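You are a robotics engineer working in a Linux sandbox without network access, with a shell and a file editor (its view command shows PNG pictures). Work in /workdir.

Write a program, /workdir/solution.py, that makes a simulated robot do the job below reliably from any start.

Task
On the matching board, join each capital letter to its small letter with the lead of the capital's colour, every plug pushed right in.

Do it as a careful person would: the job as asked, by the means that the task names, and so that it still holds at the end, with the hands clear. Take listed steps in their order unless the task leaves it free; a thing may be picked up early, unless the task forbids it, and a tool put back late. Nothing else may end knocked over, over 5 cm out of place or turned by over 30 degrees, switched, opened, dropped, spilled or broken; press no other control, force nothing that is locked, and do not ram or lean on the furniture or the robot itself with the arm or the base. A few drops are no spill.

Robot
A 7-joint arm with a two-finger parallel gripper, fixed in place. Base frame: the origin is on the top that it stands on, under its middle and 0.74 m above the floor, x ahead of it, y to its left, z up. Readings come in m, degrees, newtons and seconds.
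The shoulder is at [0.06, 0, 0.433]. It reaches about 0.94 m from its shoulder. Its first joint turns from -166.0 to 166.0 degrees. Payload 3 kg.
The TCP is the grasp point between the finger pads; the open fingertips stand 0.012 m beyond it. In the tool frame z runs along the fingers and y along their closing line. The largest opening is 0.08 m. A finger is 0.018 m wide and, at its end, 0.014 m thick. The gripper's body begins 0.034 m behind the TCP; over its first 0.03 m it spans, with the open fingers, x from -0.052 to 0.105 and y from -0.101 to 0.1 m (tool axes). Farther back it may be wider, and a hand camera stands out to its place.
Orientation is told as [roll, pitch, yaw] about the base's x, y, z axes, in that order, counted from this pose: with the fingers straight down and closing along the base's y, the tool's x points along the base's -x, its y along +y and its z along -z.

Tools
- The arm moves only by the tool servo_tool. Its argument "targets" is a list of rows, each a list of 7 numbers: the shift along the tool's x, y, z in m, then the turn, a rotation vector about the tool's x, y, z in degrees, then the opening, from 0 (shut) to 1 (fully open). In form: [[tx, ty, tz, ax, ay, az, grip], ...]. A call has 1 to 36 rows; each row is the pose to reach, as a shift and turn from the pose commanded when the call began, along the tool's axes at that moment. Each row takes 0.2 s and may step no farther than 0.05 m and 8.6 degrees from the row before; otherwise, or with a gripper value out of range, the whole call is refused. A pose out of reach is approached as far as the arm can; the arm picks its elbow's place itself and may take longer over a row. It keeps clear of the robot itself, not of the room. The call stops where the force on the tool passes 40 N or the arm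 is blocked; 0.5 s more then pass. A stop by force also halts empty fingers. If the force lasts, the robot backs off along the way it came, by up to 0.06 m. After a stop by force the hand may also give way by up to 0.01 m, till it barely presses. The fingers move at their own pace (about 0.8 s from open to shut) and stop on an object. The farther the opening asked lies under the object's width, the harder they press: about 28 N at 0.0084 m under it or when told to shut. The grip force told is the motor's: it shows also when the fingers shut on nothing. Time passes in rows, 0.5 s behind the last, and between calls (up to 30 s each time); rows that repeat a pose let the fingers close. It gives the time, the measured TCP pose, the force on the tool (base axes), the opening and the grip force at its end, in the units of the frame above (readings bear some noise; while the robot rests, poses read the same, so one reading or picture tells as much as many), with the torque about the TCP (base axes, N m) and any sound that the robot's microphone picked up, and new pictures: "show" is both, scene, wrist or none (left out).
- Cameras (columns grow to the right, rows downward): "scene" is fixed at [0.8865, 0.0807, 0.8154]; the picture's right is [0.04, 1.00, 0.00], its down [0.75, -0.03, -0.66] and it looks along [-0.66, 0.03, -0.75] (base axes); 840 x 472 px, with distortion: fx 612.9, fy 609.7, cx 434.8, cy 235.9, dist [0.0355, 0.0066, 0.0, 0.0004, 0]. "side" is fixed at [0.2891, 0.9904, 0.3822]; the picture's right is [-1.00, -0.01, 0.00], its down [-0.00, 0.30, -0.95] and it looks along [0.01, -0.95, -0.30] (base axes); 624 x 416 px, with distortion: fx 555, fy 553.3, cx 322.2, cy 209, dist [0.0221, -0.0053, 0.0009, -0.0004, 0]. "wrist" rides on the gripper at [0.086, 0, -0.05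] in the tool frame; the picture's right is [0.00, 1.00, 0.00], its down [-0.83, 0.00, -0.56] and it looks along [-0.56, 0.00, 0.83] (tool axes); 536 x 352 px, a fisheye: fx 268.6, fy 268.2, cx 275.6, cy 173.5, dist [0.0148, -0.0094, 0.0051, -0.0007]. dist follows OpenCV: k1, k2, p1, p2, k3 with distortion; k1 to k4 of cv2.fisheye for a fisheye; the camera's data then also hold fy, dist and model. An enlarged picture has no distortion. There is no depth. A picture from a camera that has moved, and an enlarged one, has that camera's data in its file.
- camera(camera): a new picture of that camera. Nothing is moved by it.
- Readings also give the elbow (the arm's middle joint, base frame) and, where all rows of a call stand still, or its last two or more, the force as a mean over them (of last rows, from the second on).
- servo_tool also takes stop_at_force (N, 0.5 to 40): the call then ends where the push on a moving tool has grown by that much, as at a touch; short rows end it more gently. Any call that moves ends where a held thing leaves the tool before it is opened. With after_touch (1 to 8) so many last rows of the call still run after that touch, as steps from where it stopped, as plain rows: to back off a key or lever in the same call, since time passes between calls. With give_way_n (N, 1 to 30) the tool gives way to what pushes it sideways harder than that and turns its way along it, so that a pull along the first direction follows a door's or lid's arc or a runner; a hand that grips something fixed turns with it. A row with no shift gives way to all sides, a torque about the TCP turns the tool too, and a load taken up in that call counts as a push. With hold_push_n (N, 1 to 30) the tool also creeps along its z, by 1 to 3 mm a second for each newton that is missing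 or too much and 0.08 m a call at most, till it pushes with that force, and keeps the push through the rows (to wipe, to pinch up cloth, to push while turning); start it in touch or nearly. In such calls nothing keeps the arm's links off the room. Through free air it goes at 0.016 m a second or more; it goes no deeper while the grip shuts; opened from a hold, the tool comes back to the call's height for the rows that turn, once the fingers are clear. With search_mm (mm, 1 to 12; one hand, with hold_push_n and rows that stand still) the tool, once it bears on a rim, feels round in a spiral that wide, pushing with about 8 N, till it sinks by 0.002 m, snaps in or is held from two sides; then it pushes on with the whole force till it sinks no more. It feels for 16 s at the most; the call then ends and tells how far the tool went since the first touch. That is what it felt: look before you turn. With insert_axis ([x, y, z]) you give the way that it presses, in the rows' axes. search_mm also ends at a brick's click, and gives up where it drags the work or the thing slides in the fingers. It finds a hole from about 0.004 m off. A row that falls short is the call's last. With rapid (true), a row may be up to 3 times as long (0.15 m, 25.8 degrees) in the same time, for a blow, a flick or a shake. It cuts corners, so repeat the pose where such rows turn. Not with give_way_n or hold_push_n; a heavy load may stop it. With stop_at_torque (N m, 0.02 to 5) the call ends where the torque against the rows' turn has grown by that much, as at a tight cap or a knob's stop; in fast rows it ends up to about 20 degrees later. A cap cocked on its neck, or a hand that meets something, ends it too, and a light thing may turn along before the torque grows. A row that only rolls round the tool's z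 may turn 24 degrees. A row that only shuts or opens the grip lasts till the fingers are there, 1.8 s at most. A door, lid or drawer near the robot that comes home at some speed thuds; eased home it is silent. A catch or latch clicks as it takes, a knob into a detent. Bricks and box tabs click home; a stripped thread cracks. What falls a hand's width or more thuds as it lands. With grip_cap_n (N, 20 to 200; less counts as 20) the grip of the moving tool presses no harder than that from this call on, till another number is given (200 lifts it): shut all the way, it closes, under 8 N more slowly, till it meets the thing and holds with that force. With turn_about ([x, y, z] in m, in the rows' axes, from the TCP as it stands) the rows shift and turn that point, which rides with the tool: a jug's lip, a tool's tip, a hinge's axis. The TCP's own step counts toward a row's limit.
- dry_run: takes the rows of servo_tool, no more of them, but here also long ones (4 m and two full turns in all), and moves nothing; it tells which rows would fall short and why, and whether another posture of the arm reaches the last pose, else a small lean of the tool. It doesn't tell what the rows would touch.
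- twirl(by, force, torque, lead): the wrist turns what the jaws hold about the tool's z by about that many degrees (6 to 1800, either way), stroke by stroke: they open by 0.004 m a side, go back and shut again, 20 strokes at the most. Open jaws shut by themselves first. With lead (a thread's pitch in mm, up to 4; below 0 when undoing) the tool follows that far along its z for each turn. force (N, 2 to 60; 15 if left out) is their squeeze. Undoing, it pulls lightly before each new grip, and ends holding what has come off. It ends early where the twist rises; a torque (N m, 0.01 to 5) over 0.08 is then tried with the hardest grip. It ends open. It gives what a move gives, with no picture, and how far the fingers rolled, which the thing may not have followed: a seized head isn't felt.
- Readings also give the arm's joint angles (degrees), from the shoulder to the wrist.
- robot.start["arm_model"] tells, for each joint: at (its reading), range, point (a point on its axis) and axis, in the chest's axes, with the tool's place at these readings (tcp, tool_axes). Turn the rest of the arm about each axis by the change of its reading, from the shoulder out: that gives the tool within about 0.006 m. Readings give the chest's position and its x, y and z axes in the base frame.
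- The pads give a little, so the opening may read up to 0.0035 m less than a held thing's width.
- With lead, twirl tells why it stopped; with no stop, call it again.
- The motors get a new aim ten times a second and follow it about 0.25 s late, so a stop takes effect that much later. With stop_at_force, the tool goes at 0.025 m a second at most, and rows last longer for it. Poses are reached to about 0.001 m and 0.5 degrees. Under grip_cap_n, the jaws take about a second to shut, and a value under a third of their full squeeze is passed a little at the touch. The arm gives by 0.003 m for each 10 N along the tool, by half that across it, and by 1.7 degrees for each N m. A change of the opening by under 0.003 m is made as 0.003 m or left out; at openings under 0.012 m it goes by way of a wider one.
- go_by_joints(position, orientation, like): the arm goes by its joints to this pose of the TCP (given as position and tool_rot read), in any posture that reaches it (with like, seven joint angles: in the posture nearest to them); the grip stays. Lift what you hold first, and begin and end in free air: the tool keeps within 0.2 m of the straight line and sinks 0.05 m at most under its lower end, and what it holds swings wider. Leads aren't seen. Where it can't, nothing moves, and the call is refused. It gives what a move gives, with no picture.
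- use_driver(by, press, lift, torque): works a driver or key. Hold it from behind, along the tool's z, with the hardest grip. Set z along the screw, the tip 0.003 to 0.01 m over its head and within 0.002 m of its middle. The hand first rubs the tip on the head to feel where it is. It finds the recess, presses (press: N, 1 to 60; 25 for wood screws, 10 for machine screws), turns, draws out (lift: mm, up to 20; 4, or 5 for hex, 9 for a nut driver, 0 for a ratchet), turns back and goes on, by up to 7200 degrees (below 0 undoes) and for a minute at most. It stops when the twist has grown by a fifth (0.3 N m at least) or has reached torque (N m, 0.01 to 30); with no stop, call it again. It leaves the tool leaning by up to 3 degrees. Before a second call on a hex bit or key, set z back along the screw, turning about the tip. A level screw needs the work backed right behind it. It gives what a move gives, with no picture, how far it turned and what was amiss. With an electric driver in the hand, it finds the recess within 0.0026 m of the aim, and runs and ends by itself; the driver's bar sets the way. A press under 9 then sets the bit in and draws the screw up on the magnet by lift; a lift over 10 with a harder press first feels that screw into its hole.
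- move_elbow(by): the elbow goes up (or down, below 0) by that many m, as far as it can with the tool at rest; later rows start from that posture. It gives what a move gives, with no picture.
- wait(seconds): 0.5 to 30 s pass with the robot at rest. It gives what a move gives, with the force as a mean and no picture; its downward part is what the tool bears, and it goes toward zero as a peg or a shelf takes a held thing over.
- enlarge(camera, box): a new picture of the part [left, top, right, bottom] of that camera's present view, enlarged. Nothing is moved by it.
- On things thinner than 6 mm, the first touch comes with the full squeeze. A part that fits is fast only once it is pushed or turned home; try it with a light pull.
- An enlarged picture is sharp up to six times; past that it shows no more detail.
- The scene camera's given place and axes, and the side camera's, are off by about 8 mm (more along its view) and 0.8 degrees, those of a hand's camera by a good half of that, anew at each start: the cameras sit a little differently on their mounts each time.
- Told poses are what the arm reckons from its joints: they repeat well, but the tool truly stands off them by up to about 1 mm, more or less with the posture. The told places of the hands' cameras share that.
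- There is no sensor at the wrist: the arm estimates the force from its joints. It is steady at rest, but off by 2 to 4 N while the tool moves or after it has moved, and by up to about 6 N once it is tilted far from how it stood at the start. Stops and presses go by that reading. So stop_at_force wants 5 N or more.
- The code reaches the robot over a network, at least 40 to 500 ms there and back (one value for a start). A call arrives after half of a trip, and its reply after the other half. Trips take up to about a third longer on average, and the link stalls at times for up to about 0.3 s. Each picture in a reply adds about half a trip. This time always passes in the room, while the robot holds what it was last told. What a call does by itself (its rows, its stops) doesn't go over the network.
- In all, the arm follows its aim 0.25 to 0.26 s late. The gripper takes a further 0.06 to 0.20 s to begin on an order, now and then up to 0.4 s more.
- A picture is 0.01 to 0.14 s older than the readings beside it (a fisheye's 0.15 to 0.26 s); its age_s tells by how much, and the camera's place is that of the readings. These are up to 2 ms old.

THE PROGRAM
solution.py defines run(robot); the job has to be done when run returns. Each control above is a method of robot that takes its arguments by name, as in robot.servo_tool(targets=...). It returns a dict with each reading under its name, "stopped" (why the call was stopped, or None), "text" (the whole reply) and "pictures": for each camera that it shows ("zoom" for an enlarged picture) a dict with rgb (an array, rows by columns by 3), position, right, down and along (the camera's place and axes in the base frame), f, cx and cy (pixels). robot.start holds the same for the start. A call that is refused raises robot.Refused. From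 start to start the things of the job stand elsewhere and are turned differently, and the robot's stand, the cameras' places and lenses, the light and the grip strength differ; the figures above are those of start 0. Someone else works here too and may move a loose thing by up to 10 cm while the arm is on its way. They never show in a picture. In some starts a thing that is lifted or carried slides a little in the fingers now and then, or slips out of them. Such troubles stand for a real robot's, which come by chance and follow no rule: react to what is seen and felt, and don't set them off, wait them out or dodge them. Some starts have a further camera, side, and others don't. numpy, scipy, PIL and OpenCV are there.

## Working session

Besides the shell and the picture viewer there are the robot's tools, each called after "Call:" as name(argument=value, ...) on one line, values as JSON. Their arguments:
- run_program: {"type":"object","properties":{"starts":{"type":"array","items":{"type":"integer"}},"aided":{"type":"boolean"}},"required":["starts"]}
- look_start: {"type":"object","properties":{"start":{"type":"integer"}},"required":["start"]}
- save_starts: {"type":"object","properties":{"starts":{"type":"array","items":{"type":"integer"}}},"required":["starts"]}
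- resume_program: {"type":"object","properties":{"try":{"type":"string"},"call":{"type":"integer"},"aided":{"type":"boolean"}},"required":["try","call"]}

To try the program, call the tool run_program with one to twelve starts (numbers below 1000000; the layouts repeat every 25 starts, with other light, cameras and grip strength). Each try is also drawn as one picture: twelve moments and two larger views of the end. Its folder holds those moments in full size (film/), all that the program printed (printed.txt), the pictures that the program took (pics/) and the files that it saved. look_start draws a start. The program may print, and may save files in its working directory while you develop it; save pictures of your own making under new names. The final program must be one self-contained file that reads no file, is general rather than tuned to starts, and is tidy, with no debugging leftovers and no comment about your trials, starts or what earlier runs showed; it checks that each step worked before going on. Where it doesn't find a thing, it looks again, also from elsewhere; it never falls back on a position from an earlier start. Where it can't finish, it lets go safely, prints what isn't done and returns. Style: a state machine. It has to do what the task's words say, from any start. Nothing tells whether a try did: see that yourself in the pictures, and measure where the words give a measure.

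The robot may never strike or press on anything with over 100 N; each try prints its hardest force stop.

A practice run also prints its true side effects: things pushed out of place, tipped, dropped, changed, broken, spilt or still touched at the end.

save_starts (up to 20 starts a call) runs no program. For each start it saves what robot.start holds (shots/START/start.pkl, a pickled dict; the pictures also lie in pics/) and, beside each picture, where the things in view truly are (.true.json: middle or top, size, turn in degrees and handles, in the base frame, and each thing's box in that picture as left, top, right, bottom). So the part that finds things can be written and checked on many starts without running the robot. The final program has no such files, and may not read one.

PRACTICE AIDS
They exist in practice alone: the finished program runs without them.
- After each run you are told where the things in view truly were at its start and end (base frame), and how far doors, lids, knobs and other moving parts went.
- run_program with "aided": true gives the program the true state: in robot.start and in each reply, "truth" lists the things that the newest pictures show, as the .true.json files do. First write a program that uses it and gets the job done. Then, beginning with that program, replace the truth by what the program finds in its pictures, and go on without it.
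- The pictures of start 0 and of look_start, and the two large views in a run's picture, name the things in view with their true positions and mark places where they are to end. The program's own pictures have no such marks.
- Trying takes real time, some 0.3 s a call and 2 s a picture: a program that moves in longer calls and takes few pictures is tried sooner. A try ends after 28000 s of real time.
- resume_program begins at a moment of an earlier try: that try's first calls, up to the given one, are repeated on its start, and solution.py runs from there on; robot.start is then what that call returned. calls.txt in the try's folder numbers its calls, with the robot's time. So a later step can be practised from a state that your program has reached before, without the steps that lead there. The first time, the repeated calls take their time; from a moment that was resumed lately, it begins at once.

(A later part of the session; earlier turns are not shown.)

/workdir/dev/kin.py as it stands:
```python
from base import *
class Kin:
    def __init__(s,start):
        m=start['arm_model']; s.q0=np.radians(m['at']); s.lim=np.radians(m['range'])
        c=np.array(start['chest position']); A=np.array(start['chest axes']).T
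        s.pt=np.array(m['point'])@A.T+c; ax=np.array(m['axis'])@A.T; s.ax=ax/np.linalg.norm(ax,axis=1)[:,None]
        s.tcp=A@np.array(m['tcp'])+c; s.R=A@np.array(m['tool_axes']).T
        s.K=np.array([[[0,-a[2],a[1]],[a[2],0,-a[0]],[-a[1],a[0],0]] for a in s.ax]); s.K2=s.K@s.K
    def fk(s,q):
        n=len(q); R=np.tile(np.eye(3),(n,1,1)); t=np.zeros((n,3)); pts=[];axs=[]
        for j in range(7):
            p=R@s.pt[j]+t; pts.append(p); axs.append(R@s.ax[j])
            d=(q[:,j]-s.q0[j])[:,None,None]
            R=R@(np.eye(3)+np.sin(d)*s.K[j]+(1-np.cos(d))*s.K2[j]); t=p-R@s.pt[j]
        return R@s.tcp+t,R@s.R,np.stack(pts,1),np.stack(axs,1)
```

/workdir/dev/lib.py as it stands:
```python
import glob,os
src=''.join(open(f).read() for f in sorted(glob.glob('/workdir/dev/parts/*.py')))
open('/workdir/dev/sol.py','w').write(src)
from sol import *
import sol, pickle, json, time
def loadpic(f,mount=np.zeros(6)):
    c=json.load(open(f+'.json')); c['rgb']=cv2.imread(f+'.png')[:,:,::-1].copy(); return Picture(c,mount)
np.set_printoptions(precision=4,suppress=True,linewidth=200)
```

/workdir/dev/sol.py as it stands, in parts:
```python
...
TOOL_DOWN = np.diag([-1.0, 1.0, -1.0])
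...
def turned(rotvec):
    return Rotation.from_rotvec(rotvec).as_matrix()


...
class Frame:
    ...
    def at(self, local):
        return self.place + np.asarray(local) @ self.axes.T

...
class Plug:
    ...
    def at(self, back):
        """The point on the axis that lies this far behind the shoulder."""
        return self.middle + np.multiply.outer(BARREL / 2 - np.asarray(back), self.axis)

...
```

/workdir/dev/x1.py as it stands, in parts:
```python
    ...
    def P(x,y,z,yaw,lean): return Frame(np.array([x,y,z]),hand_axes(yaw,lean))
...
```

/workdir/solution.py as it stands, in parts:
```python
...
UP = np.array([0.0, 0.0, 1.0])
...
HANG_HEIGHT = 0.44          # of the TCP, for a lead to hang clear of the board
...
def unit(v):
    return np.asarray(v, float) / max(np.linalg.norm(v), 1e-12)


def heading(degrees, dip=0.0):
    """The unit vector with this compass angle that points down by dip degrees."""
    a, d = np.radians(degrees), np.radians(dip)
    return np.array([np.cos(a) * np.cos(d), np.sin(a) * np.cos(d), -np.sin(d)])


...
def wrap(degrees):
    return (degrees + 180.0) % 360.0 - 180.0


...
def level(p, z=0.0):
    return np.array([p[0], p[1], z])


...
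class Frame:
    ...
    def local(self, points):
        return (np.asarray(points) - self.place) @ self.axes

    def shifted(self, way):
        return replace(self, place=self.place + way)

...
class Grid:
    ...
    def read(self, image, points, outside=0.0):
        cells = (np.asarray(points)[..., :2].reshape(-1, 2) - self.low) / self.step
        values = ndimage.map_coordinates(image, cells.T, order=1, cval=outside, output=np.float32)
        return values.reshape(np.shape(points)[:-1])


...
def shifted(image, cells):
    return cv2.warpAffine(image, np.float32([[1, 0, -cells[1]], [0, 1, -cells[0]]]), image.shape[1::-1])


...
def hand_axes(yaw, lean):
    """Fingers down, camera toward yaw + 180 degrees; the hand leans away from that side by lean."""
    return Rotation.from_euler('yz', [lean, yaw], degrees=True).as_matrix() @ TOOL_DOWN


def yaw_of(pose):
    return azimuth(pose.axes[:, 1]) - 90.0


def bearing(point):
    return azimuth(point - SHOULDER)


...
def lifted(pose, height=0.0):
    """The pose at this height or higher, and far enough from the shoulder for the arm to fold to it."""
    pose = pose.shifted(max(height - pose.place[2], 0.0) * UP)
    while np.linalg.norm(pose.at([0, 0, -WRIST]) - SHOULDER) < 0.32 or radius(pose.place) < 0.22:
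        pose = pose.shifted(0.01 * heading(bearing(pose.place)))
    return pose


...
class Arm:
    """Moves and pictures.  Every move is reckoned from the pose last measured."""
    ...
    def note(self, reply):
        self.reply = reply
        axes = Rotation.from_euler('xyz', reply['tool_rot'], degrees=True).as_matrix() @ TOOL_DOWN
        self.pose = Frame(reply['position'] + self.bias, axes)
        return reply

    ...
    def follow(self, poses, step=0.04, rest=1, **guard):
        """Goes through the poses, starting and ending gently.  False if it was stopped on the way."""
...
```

```bash
cd /workdir/dev; cat > t17.py <<'EOF'
from lib import *
from kin import Kin
L=pickle.load(open('../runs/013_start0/log.pkl','rb'))
K=Kin(L[0][2])
def pose_of(r): return Frame(np.array(r['position']),Rotation.from_euler('xyz',r['tool_rot'],degrees=True).as_matrix()@TOOL_DOWN)
def step(q,goal,W,pull):
    for it in range(3):
        p,R,pts,axs=K.fk(q[None]); p,R,pts,axs=p[0],R[0],pts[0],axs[0]
        J=np.vstack([np.cross(axs,p-pts).T,axs.T])
        e=np.concatenate([goal.place-p,Rotation.from_matrix(goal.axes@R.T).as_rotvec()])
        Ji=W[:,None]*np.linalg.pinv(J*W)
        q=q+Ji@e
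    n=np.linalg.svd(J)[2][-1]
    return q,n
prev=L[0][2]
for name,kw,r,dt in L[1:]:
    if name=='servo_tool':
        q=np.radians(prev['joint angles']); P=pose_of(prev); ql=[]
        for row in kw['targets']:
            g=Frame(P.at(row[:3]),P.axes@turned(np.radians(row[3:6])))
            q,n=step(q,g,np.ones(7),0)
        q,n=step(q,pose_of(r),np.ones(7),0)
        n*=np.sign(n[0])
        d=np.array(r['joint angles'])-np.degrees(q)
        if len(kw['targets'])!=11: print(len(kw['targets']),r['joint angles'],'err along null %.1f'%(d@n),n.round(2),'%.1fs'%dt)
    if 'joint angles' in r: prev=r
EOF
python3 t17.py
```

```text
2 [31.6, -2.0, 0.3, 139.5, 0.0, 42.5, 31.9] err along null -0.1 [ 0.71  0.   -0.71  0.   -0.04 -0.    0.03] 0.5s
2 [31.3, -6.0, 0.3, 145.2, 0.0, 40.8, 31.5] err along null -0.2 [ 0.7   0.   -0.7   0.   -0.11 -0.    0.08] 0.5s
2 [30.9, -9.5, 0.0, 150.3, 0.0, 39.2, 31.0] err along null -0.1 [ 0.68 -0.   -0.7   0.   -0.18 -0.    0.13] 0.5s
2 [30.6, -13.7, -0.1, 155.8, 0.0, 37.9, 30.5] err along null -0.2 [ 0.65 -0.   -0.69 -0.   -0.26  0.    0.19] 0.5s
4 [27.0, -13.8, -8.3, 155.3, -1.1, 48.1, 8.1] err along null -0.7 [ 0.66 -0.02 -0.69 -0.   -0.22  0.    0.17] 0.7s
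4 [22.3, -9.7, -13.6, 151.8, -8.8, 57.7, -9.1] err along null -0.6 [ 0.69 -0.03 -0.7  -0.   -0.14  0.02  0.11] 0.7s
4 [17.8, -5.0, -17.0, 149.2, -20.2, 62.3, -21.1] err along null -0.6 [ 0.7  -0.02 -0.71 -0.   -0.06  0.02  0.05] 0.7s
4 [13.9, 0.7, -19.7, 146.9, -34.8, 64.0, -29.1] err along null -0.5 [ 0.71  0.   -0.71  0.    0.01 -0.   -0.01] 0.7s
4 [10.1, 5.3, -23.2, 146.9, -54.4, 60.8, -31.4] err along null -0.6 [ 0.7   0.03 -0.7   0.01  0.05 -0.05 -0.04] 0.9s
3 [10.4, -2.3, -22.6, 146.9, -53.2, 67.6, -36.2] err along null -0.4 [ 0.71 -0.01 -0.71 -0.   -0.02  0.02  0.01] 0.6s
3 [10.6, -9.2, -21.6, 146.0, -52.0, 74.2, -40.3] err along null -0.3 [ 0.71 -0.04 -0.69 -0.01 -0.08  0.09  0.06] 0.8s
3 [14.0, -14.8, -23.2, 143.9, -51.9, 81.2, -43.7] err along null 4.3 [ 0.71 -0.06 -0.67 -0.02 -0.11  0.13  0.09] 0.6s
3 [13.8, -19.1, -21.5, 140.8, -50.9, 87.4, -48.3] err along null -0.5 [ 0.71 -0.09 -0.65 -0.02 -0.14  0.18  0.12] 0.6s
7 [19.1, -36.9, -20.3, 155.5, -48.2, 75.2, -59.0] err along null -0.7 [ 0.66 -0.14 -0.57 -0.04 -0.27  0.3   0.23] 0.9s
7 [28.3, -48.2, -23.4, 163.8, -40.9, 68.0, -72.8] err along null 0.7 [ 0.59 -0.17 -0.53 -0.05 -0.38  0.3   0.32] 0.9s
7 [41.2, -51.2, -31.0, 166.8, -32.0, 62.7, -89.5] err along null 0.8 [ 0.53 -0.22 -0.51 -0.05 -0.46  0.24  0.37] 0.9s
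7 [59.0, -43.1, -39.6, 163.4, -20.2, 59.3, -106.1] err along null -0.9 [ 0.49 -0.27 -0.52 -0.03 -0.48  0.15  0.39] 1.2s
7 [84.9, -28.4, -54.1, 153.2, -4.3, 61.4, -128.0] err along null 1.2 [ 0.52 -0.33 -0.54 -0.01 -0.44  0.03  0.37] 0.9s
7 [109.8, 11.2, -69.0, 133.4, 28.1, 81.9, -166.2] err along null -2.9 [ 0.57  0.37 -0.61 -0.03  0.27  0.17 -0.26] 1.0s
8 [107.0, -14.9, -60.7, 149.9, 12.2, 49.1, -124.1] err along null -3.5 [ 0.54 -0.29 -0.57  0.02 -0.43 -0.06  0.33] 1.0s
8 [95.5, -14.3, -41.5, 157.1, 1.7, 32.1, -83.0] err along null -1.2 [ 0.58 -0.13 -0.65  0.   -0.39 -0.    0.28] 1.0s
8 [89.1, -7.2, -26.8, 151.7, -11.3, 38.7, -38.4] err along null -1.0 [ 0.68 -0.04 -0.7  -0.01 -0.16  0.02  0.11] 1.2s
8 [90.0, 4.0, -22.3, 138.4, -4.9, 57.7, -12.4] err along null -1.6 [ 0.71  0.02 -0.7   0.    0.06 -0.   -0.05] 1.1s
8 [90.4, 16.5, -24.8, 124.4, 11.6, 75.9, 0.8] err along null 3.4 [ 0.67  0.08 -0.69 -0.01  0.18  0.04 -0.15] 1.0s
8 [85.1, 25.9, -25.6, 116.1, 31.4, 89.7, 12.9] err along null 1.2 [ 0.63  0.13 -0.69 -0.03  0.23  0.14 -0.19] 1.2s
4 [82.2, 14.5, -30.6, 130.4, 25.5, 82.3, 11.6] err along null -2.2 [ 0.68  0.11 -0.69 -0.02  0.15  0.08 -0.14] 0.6s
4 [76.8, 3.8, -36.2, 140.9, 17.4, 76.5, 11.8] err along null -2.2 [ 0.71  0.04 -0.7  -0.    0.05  0.02 -0.05] 0.9s
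4 [68.7, -4.3, -41.6, 146.2, 7.6, 74.1, 11.9] err along null -2.2 [ 0.7  -0.05 -0.71  0.   -0.06 -0.01  0.06] 0.7s
4 [64.5, -11.0, -51.6, 147.7, -3.3, 72.6, 12.0] err along null 5.6 [ 0.68 -0.13 -0.69 -0.   -0.15  0.01  0.15] 0.6s
4 [56.7, -10.4, -56.4, 143.9, -7.9, 72.4, 7.3] err along null -2.1 [ 0.67 -0.2  -0.66 -0.01 -0.2   0.03  0.19] 0.7s
7 [61.1, -3.7, -52.6, 141.9, -14.1, 73.0, -10.8] err along null -2.0 [ 0.7  -0.07 -0.7  -0.   -0.07  0.02  0.06] 0.9s
7 [63.8, -2.5, -47.6, 144.0, -26.3, 69.6, -23.9] err along null -1.7 [ 0.71 -0.04 -0.71 -0.   -0.04  0.02  0.04] 0.9s
7 [65.3, -4.3, -43.1, 148.9, -42.9, 63.8, -32.3] err along null -1.8 [ 0.7  -0.05 -0.7  -0.01 -0.06  0.05  0.05] 1.2s
7 [70.4, -7.7, -45.9, 155.2, -65.4, 56.0, -37.2] err along null 6.5 [ 0.7  -0.07 -0.7  -0.01 -0.08  0.1   0.04] 0.9s
7 [66.7, -9.0, -45.7, 159.3, -93.8, 44.4, -39.2] err along null -1.9 [ 0.69 -0.12 -0.69  0.   -0.06  0.15 -0.01] 0.9s
7 [66.5, -9.3, -51.2, 161.5, -133.6, 34.4, -30.0] err along null 2.2 [ 0.67 -0.14 -0.7   0.03  0.03  0.12 -0.16] 1.2s
7 [62.3, -9.1, -50.0, 158.2, -95.6, 37.4, -44.6] err along null -1.6 [ 0.69 -0.14 -0.69  0.01 -0.06  0.17 -0.02] 1.0s
7 [58.1, -22.8, -50.6, 163.4, -73.6, 52.7, -46.0] err along null 1.4 [ 0.62 -0.27 -0.62 -0.02 -0.21  0.32  0.1 ] 1.2s
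7 [50.2, -31.4, -52.9, 164.0, -61.1, 60.5, -39.1] err along null -0.0 [ 0.55 -0.35 -0.55 -0.04 -0.3   0.38  0.2 ] 0.9s
7 [39.2, -38.7, -56.4, 163.8, -54.0, 63.4, -29.7] err along null -0.2 [ 0.48 -0.42 -0.48 -0.06 -0.37  0.4   0.27] 0.9s
7 [26.1, -45.7, -58.8, 164.3, -51.6, 63.1, -16.6] err along null 0.8 [ 0.42 -0.45 -0.43 -0.06 -0.41  0.41  0.31] 1.2s
7 [11.8, -50.5, -60.5, 166.0, -52.2, 58.4, -2.6] err along null -0.3 [ 0.38 -0.47 -0.39 -0.06 -0.44  0.42  0.32] 1.0s
9 [-20.2, 22.8, -10.6, 110.0, -19.7, 92.1, -24.2] err along null 0.5 [ 0.65  0.04 -0.71  0.02  0.19 -0.08 -0.18] 1.1s
```

```bash
cd /workdir/dev; cat > x2.py <<'EOF'

def run(robot):
    import time, pickle
    arm=Arm(robot); arm.opening=0.0
    def show(tag):
        r=arm.reply; T=[t for t in r['truth'] if t['name']=='blue plug']
        t=min(T,key=lambda t:np.linalg.norm(arm.pose.place-t['centre']))
        lean=np.degrees(np.arcsin(arm.pose.axes[2,0]))
        print('%-10s t%.1f lean %.1f tilt %d a=%.1f'%(tag,r['clock'],lean,t['tilt'],90-t['tilt']+lean), np.round(arm.pose.local(t['centre'])*1000,1), r['finger_gap'], r['finger_force'], r['joint angles'])
    def hold(s): arm.note(robot.wait(seconds=s)); show('wait')
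    def go(z,yaw,lean,xy=None):
        p=Frame(level(arm.pose.place if xy is None else xy,z),hand_axes(yaw,lean)); arm.follow([p],step=0.025,rest=1); show('z%.2f'%z)
    show('start'); hold(5)
    y=yaw_of(arm.pose)
    for z in (0.1,0.2,0.3,0.44): go(z,y,50)
    hold(8)
    for l in (25,0): go(0.44,y,l)
    hold(8)
    for k in (1,2,3): go(0.44,y+40*k,0)
    for l in (-20,-35): go(0.44,y+120,l)
    hold(8)
    for z in (0.3,0.2,0.12): go(z,y+120,-35)
    hold(8)
    arm.follow([lifted(arm.pose,0.44)],step=0.045); show('fast up')
    go(0.44,y+120,0); go(0.44,y,0); go(0.44,y,50); go(0.1,y,50)
EOF
cat parts/*.py x2.py > ../solution.py
```

```text
(no output)
```

Call:
resume_program(try="runs/011_start0", call=87, aided=true)

```text
start 0: the program crashed; ended at 105 s after 0 calls; force stops 0; side effects: lead blue a is still touched; picture: runs/014_start0/film.png
truly, at the start (base frame, m): pink lead middle [0.193, -0.039, 0.004]; pink plug middle [0.275, -0.122, 0.006], turned 33.0 degrees; pink plug middle [0.24, -0.144, 0.007], turned 30.0 degrees; yellow lead middle [0.33, -0.099, 0.004]; yellow plug middle [0.372, -0.208, 0.006], turned 9.0 degrees; yellow plug middle [0.331, -0.214, 0.007], turned 7.0 degrees; green lead middle [0.514, -0.084, 0.004]; green plug middle [0.496, -0.199, 0.006], turned -21.0 degrees; green plug middle [0.457, -0.184, 0.007], turned -23.0 degrees; blue lead middle [0.51, 0.348, 0.004]; blue plug middle [0.404, 0.396, 0.006], turned -126.0 degrees; blue plug middle [0.428, 0.429, 0.007], turned -128.0 degrees; matching board middle [0.332, 0.162, 0.02], turned 98.0 degrees
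truly, at the end (base frame, m): pink lead middle [0.193, -0.039, 0.004]; pink plug middle [0.275, -0.122, 0.006], turned 33.0 degrees; pink plug middle [0.24, -0.144, 0.007], turned 30.0 degrees; yellow lead middle [0.33, -0.099, 0.004]; yellow plug middle [0.372, -0.208, 0.006], turned 9.0 degrees; yellow plug middle [0.331, -0.214, 0.007], turned 7.0 degrees; green lead middle [0.514, -0.084, 0.004]; green plug middle [0.496, -0.199, 0.006], turned -21.0 degrees; green plug middle [0.457, -0.184, 0.007], turned -23.0 degrees; blue lead middle [0.395, 0.515, 0.011]; blue plug middle [0.383, 0.379, 0.031], turned -22.0 degrees; blue plug middle [0.254, 0.509, 0.006], turned -83.0 degrees; matching board middle [0.332, 0.162, 0.02], turned 98.0 degrees
Traceback (most recent call last):
  File "solution.py", line 1410, in run
    arm=Arm(robot); arm.opening=0.0
  File "solution.py", line 619, in __init__
    self.lens = robot.start['pictures']['wrist']
                ~~~~~~~~~~~~~~~~~~~~~~~^^^^^^^^^
KeyError: 'wrist'
```

```bash
cd /workdir/dev; sed -i "s/    arm=Arm(robot); arm.opening=0.0/    print(list(robot.start)); robot.start.setdefault('pictures',{})['wrist']=None; robot.start.update({k:v for k,v in robot.wait(seconds=0.5).items() if k!='pictures'})\n    arm=Arm(robot); arm.opening=0.0/" x2.py; cat parts/*.py x2.py > ../solution.py
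```

```text
(no output)
```

Call:
resume_program(try="runs/011_start0", call=87, aided=true)

```text
start 0: the program ran to its end; ended at 190 s after 25 calls; force stops 0; side effects: lead blue a is still touched; picture: runs/015_start0/film.png
truly, at the start (base frame, m): pink lead middle [0.193, -0.039, 0.004]; pink plug middle [0.275, -0.122, 0.006], turned 33.0 degrees; pink plug middle [0.24, -0.144, 0.007], turned 30.0 degrees; yellow lead middle [0.33, -0.099, 0.004]; yellow plug middle [0.372, -0.208, 0.006], turned 9.0 degrees; yellow plug middle [0.331, -0.214, 0.007], turned 7.0 degrees; green lead middle [0.514, -0.084, 0.004]; green plug middle [0.496, -0.199, 0.006], turned -21.0 degrees; green plug middle [0.457, -0.184, 0.007], turned -23.0 degrees; blue lead middle [0.51, 0.348, 0.004]; blue plug middle [0.404, 0.396, 0.006], turned -126.0 degrees; blue plug middle [0.428, 0.429, 0.007], turned -128.0 degrees; matching board middle [0.332, 0.162, 0.02], turned 98.0 degrees
truly, at the end (base frame, m): pink lead middle [0.193, -0.039, 0.004]; pink plug middle [0.275, -0.122, 0.006], turned 33.0 degrees; pink plug middle [0.24, -0.144, 0.007], turned 30.0 degrees; yellow lead middle [0.33, -0.099, 0.004]; yellow plug middle [0.372, -0.208, 0.006], turned 9.0 degrees; yellow plug middle [0.331, -0.214, 0.007], turned 7.0 degrees; green lead middle [0.514, -0.084, 0.004]; green plug middle [0.496, -0.199, 0.006], turned -21.0 degrees; green plug middle [0.457, -0.184, 0.007], turned -23.0 degrees; blue lead middle [0.454, 0.369, 0.036]; blue plug middle [0.382, 0.378, 0.09], turned -22.0 degrees; blue plug middle [0.379, 0.43, 0.006], turned -149.0 degrees; matching board middle [0.332, 0.162, 0.02], turned 98.0 degrees
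=50.0 [ 0.4  0.2 15.5] 0.011 28.2 [42.5, 43.2, 14.3, 92.3, -17.8, 96.0, -4.0]
z0.30      t116.9 lean 50.0 tilt 90 a=50.0 [ 1.1 -0.3 14.8] 0.011 28.4 [42.0, 34.2, 15.5, 91.7, -16.2, 105.3, -6.2]
z0.44      t119.3 lean 50.0 tilt 90 a=50.0 [ 0.9 -0.4 14.6] 0.011 27.5 [42.3, 26.8, 16.4, 82.2, -15.5, 121.5, -9.8]
wait       t127.9 lean 50.0 tilt 90 a=50.0 [ 1.  -0.3 14.5] 0.011 28.3 [42.3, 26.8, 16.4, 82.2, -15.5, 121.5, -9.8]
z0.44      t129.8 lean 24.9 tilt 65 a=49.9 [ 0.3 -0.6 15. ] 0.011 28.1 [36.6, 8.3, 17.1, 104.4, -8.1, 91.9, -12.1]
z0.44      t131.8 lean 0.0 tilt 40 a=50.0 [ 0.9 -0.7 14.8] 0.011 28.0 [34.3, -7.3, 15.4, 125.4, 1.9, 61.5, -19.6]
wait       t140.4 lean 0.0 tilt 40 a=50.0 [ 0.8 -0.8 14.8] 0.011 28.0 [34.3, -7.3, 15.4, 125.4, 1.9, 61.6, -19.6]
z0.44      t142.8 lean -0.2 tilt 40 a=49.8 [ 1.   0.  14.8] 0.011 28.3 [36.3, -7.2, 13.4, 125.4, 2.2, 61.7, -59.5]
z0.44      t145.1 lean 0.3 tilt 41 a=49.3 [ 1.4  0.1 14.9] 0.011 28.0 [38.2, -7.3, 11.6, 125.6, 1.3, 61.4, -98.6]
z0.44      t147.5 lean 0.1 tilt 41 a=49.1 [ 1.2  0.4 14.8] 0.011 28.0 [40.1, -7.1, 9.7, 125.4, 1.2, 61.6, -139.1]
z0.44      t148.8 lean -20.4 tilt 20 a=49.6 [ 1.5  0.1 14.9] 0.011 27.8 [38.3, 2.3, 7.1, 112.5, 12.5, 81.7, -146.2]
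z0.44      t150.0 lean -35.1 tilt 6 a=48.9 [ 0.9  0.4 15.3] 0.011 27.8 [36.3, 10.8, 6.5, 102.4, 17.9, 96.4, -147.7]
wait       t158.6 lean -35.0 tilt 6 a=49.0 [ 1.   0.5 15.4] 0.011 27.9 [36.3, 10.8, 6.5, 102.5, 17.9, 96.4, -147.7]
z0.30      t161.0 lean -34.6 tilt 6 a=49.4 [ 0.8  0.3 14.8] 0.011 27.7 [38.3, 19.3, 5.1, 111.9, 18.0, 78.7, -152.7]
z0.20      t162.9 lean -35.2 tilt 5 a=49.8 [ 1.3  0.6 15.1] 0.011 28.1 [37.6, 29.5, 6.3, 112.8, 18.0, 68.4, -155.6]
z0.12      t164.9 lean -34.9 tilt 6 a=49.1 [ 1.3 -0.2 14.8] 0.011 27.8 [38.7, 39.1, 5.4, 110.8, 18.8, 60.6, -157.6]
wait       t173.5 lean -34.9 tilt 6 a=49.1 [ 1.4 -0.2 15. ] 0.011 28.4 [38.7, 39.1, 5.4, 110.8, 18.8, 60.7, -157.6]
fast up    t176.2 lean -34.9 tilt 6 a=49.1 [ 1.6 -0.1 14.8] 0.011 27.8 [35.8, 10.8, 6.9, 102.6, 18.1, 96.1, -147.7]
z0.44      t178.4 lean 0.0 tilt 41 a=49.0 [ 0.7 -0.4 15. ] 0.011 28.1 [39.2, -7.1, 10.6, 125.3, 1.5, 61.6, -139.5]
z0.44      t183.2 lean 0.3 tilt 41 a=49.3 [ 1.1 -0.  14.7] 0.011 28.0 [32.1, -7.2, 17.5, 125.1, 2.3, 62.0, -19.6]
z0.44      t185.7 lean 49.6 tilt 90 a=49.6 [ 0.6 -0.7 15.3] 0.011 27.8 [42.3, 26.7, 16.1, 82.0, -15.1, 121.4, -9.7]
z0.10      t189.7 lean 50.0 tilt 90 a=50.0 [ 0.4  0.2 15.2] 0.011 27.6 [43.5, 54.8, 12.9, 88.2, -19.8, 88.8, -2.5]
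```

```bash
cd /workdir/dev; sed -n 85,92p ../runs/011_start0/calls.txt; cat > x3.py <<'EOF'

def run(robot):
    robot.start.setdefault('pictures',{})['wrist']=None; robot.start.update({k:v for k,v in robot.wait(seconds=0.5).items() if k!='pictures'})
    arm=Arm(robot); arm.opening=0.0
    def show(tag):
        r=arm.reply; T=[t for t in r['truth'] if t['name']=='blue plug']
        T.sort(key=lambda t:np.linalg.norm(arm.pose.place-t['centre'])); t=T[0]
        lean=np.degrees(np.arcsin(arm.pose.axes[2,0]))
        print('%-6s t%.1f lean %.1f tilt %d a=%.1f'%(tag,r['clock'],lean,t['tilt'],90-t['tilt']+lean), np.round(arm.pose.local(t['centre'])*1000,1), r['position'], r['tool_rot'], r['joint angles'], T[-1]['centre'])
    show('start')
    robot.camera(camera='scene'); robot.camera(camera='side')
EOF
cat parts/*.py x3.py > ../solution.py
```

```text
85 102.5 s servo_tool
86 104.9 s servo_tool
87 105.0 s enlarge
88 105.2 s dry_run
89 111.7 s servo_tool
90 118.1 s servo_tool
91 118.2 s enlarge
92 118.3 s enlarge
```

Call:
resume_program(try="runs/011_start0", call=89, aided=true)

```text
start 0: the program ran to its end; ended at 113 s after 3 calls; force stops 0; side effects: lead blue a is still touched; picture: runs/016_start0/film.png
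truly, at the start (base frame, m): pink lead middle [0.193, -0.039, 0.004]; pink plug middle [0.275, -0.122, 0.006], turned 33.0 degrees; pink plug middle [0.24, -0.144, 0.007], turned 30.0 degrees; yellow lead middle [0.33, -0.099, 0.004]; yellow plug middle [0.372, -0.208, 0.006], turned 9.0 degrees; yellow plug middle [0.331, -0.214, 0.007], turned 7.0 degrees; green lead middle [0.514, -0.084, 0.004]; green plug middle [0.496, -0.199, 0.006], turned -21.0 degrees; green plug middle [0.457, -0.184, 0.007], turned -23.0 degrees; blue lead middle [0.51, 0.348, 0.004]; blue plug middle [0.404, 0.396, 0.006], turned -126.0 degrees; blue plug middle [0.428, 0.429, 0.007], turned -128.0 degrees; matching board middle [0.332, 0.162, 0.02], turned 98.0 degrees
truly, at the end (base frame, m): pink lead middle [0.193, -0.039, 0.004]; pink plug middle [0.275, -0.122, 0.006], turned 33.0 degrees; pink plug middle [0.24, -0.144, 0.007], turned 30.0 degrees; yellow lead middle [0.33, -0.099, 0.004]; yellow plug middle [0.372, -0.208, 0.006], turned 9.0 degrees; yellow plug middle [0.331, -0.214, 0.007], turned 7.0 degrees; green lead middle [0.514, -0.084, 0.004]; green plug middle [0.496, -0.199, 0.006], turned -21.0 degrees; green plug middle [0.457, -0.184, 0.007], turned -23.0 degrees; blue lead middle [0.217, 0.497, 0.306]; blue plug middle [0.25, 0.452, 0.425], turned 93.0 degrees; blue plug middle [0.216, 0.493, 0.104], turned -76.0 degrees
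start  t112.8 lean -6.3 tilt 34 a=49.7 [ 0.9  0.3 14.9] [0.2508, 0.4519, 0.4399] [0.2, -6.3, 143.4] [45.0, -11.2, 19.2, 129.5, 11.4, 60.7, -85.0] [0.22, 0.494, 0.105]
```

```bash
cd /workdir/dev; python3 - <<'EOF'
s=open('x3.py').read()
s=s.replace("    robot.camera(camera='scene'); robot.camera(camera='side')\n","""    hover=Frame(np.array([0.3045,0.257,0.122]),hand_axes(188,-40)); way=heading(136); after=[]
    for distance, height in ((0.3, HANG_HEIGHT), (0.29, 0.3), (0.18, 0.245), (0.08, 0.18)):
        place = level(hover.place + distance * way, height)
        yaw = wrap(yaw_of(hover) - bearing(place) - 180.0)
        pose = Frame(place, turned(-np.radians(max(yaw - 10.0, 0.0)) * UP) @ hover.axes)
        after.append(lifted(pose.shifted(unit(level(pose.axes[:, 0])) * 0.07 * min(distance / 0.29, 1.0))))
    for p in after+[hover]:
        mid=Frame((arm.pose.place+p.place)/2,Slerp([0,1],Rotation.from_matrix([arm.pose.axes,p.axes]))(0.5).as_matrix())
        for g in (mid,p): arm.follow([g],step=0.025,rest=0); show('go')
    robot.camera(camera='side')
""")
open('x3.py','w').write(s)
EOF
cat parts/*.py x3.py > ../solution.py
```

```text
(no output)
```

Call:
resume_program(try="runs/011_start0", call=89, aided=true)

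```text
start 0: the program ran to its end; ended at 125 s after 12 calls; force stops 0; side effects: lead blue a is still touched; picture: runs/017_start0/film.png
truly, at the start (base frame, m): pink lead middle [0.193, -0.039, 0.004]; pink plug middle [0.275, -0.122, 0.006], turned 33.0 degrees; pink plug middle [0.24, -0.144, 0.007], turned 30.0 degrees; yellow lead middle [0.33, -0.099, 0.004]; yellow plug middle [0.372, -0.208, 0.006], turned 9.0 degrees; yellow plug middle [0.331, -0.214, 0.007], turned 7.0 degrees; green lead middle [0.514, -0.084, 0.004]; green plug middle [0.496, -0.199, 0.006], turned -21.0 degrees; green plug middle [0.457, -0.184, 0.007], turned -23.0 degrees; blue lead middle [0.51, 0.348, 0.004]; blue plug middle [0.404, 0.396, 0.006], turned -126.0 degrees; blue plug middle [0.428, 0.429, 0.007], turned -128.0 degrees; matching board middle [0.332, 0.162, 0.02], turned 98.0 degrees
truly, at the end (base frame, m): pink lead middle [0.193, -0.039, 0.004]; pink plug middle [0.275, -0.122, 0.006], turned 33.0 degrees; pink plug middle [0.24, -0.144, 0.007], turned 30.0 degrees; yellow lead middle [0.33, -0.099, 0.004]; yellow plug middle [0.372, -0.208, 0.006], turned 9.0 degrees; yellow plug middle [0.331, -0.214, 0.007], turned 7.0 degrees; green lead middle [0.514, -0.084, 0.004]; green plug middle [0.496, -0.199, 0.006], turned -21.0 degrees; green plug middle [0.457, -0.184, 0.007], turned -23.0 degrees; blue lead middle [0.181, 0.305, 0.081]; blue plug middle [0.295, 0.256, 0.11], turned 142.0 degrees; blue plug middle [0.103, 0.436, 0.006], turned 30.0 degrees; matching board middle [0.332, 0.162, 0.02], turned 98.0 degrees
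start  t112.8 lean -6.3 tilt 34 a=49.7 [ 0.9  0.3 14.9] [0.2508, 0.4519, 0.4399] [0.2, -6.3, 143.4] [45.0, -11.2, 19.2, 129.5, 11.4, 60.7, -85.0] [0.22, 0.494, 0.105]
go     t114.5 lean -23.1 tilt 18 a=48.9 [ 1.  -0.1 15. ] [0.205, 0.4646, 0.4402] [3.9, -23.1, 164.3] [48.2, -6.7, 16.0, 124.6, 25.1, 72.2, -111.0] [0.181, 0.487, 0.113]
go     t116.3 lean -40.0 tilt 1 a=49.0 [ 0.5 -0.3 14.6] [0.158, 0.4749, 0.4395] [-0.1, -40.0, -172.4] [49.4, 0.9, 16.0, 117.8, 32.9, 86.0, -131.9] [0.139, 0.476, 0.12]
go     t117.5 lean -40.0 tilt 1 a=49.0 [ 1.6 -0.3 15.1] [0.1614, 0.4709, 0.3696] [-0.1, -40.0, -171.9] [49.3, 5.5, 16.6, 122.7, 32.4, 77.8, -136.3] [0.095, 0.457, 0.051]
go     t118.6 lean -40.0 tilt 1 a=49.0 [ 1.1 -0.2 14.1] [0.1652, 0.4679, 0.3005] [-0.1, -40.0, -171.9] [49.2, 11.8, 17.1, 125.7, 32.1, 69.5, -140.1] [0.097, 0.461, 0.026]
go     t119.8 lean -40.0 tilt 1 a=49.0 [ 1.4  0.2 14.3] [0.192, 0.4284, 0.2729] [0.5, -40.0, -172.3] [46.4, 11.6, 15.2, 130.2, 30.6, 67.9, -145.1] [0.098, 0.452, 0.024]
go     t121.0 lean -40.0 tilt 1 a=49.0 [ 1.  -0.3 14.5] [0.2175, 0.3879, 0.2447] [-0.1, -40.0, -171.8] [43.5, 12.1, 13.3, 134.4, 29.2, 65.3, -151.0] [0.103, 0.439, 0.009]
go     t122.1 lean -40.0 tilt 1 a=49.0 [ 0.9 -0.3 14.5] [0.2416, 0.3509, 0.2117] [-0.2, -40.0, -171.8] [40.7, 14.5, 11.2, 137.0, 27.3, 62.2, -156.0] [0.102, 0.438, 0.009]
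go     t123.3 lean -40.0 tilt 1 a=49.0 [ 1.   0.6 14.4] [0.2663, 0.3158, 0.1807] [-0.2, -40.0, -171.8] [40.7, 17.8, 6.2, 138.1, 25.9, 59.7, -161.3] [0.101, 0.437, 0.009]
go     t124.3 lean -40.1 tilt 1 a=48.9 [ 0.6  0.5 14.6] [0.2858, 0.2858, 0.1515] [0.4, -40.1, -172.5] [38.3, 21.6, 4.4, 138.2, 24.0, 57.1, -164.6] [0.103, 0.436, 0.006]
go     t125.2 lean -39.9 tilt 1 a=49.1 [ 0.3  0.4 14.9] [0.3042, 0.2576, 0.1216] [-0.2, -39.9, -172.0] [35.7, 26.0, 2.8, 137.7, 22.5, 54.1, -168.8] [0.103, 0.436, 0.006]
```

```bash
cd /workdir/dev; python3 - <<'EOF'
import cv2,numpy as np
rows=[]
fs=['102','109','242','519','525','890','895']
for y0,y1 in((95,175),(385,465)):
    r=[]
    for f in fs:
        im=cv2.imread('../runs/011_start0/pics/%s_zoom.png'%f)
        c=cv2.resize(im[y0:y1,205:340],None,fx=1.7*1.7,fy=1.7*1.7,interpolation=cv2.INTER_CUBIC); cv2.putText(c,f,(4,14),0,0.5,(0,0,255),1); r.append(c)
    r.append(0*r[0])
    rows+= [np.hstack(r[:4]),np.hstack(r[4:])]
cv2.imwrite('../v/a.jpg',np.vstack([rows[0],rows[2],rows[1],rows[3]]),[1,93])
EOF
```

```text
(no output)
```

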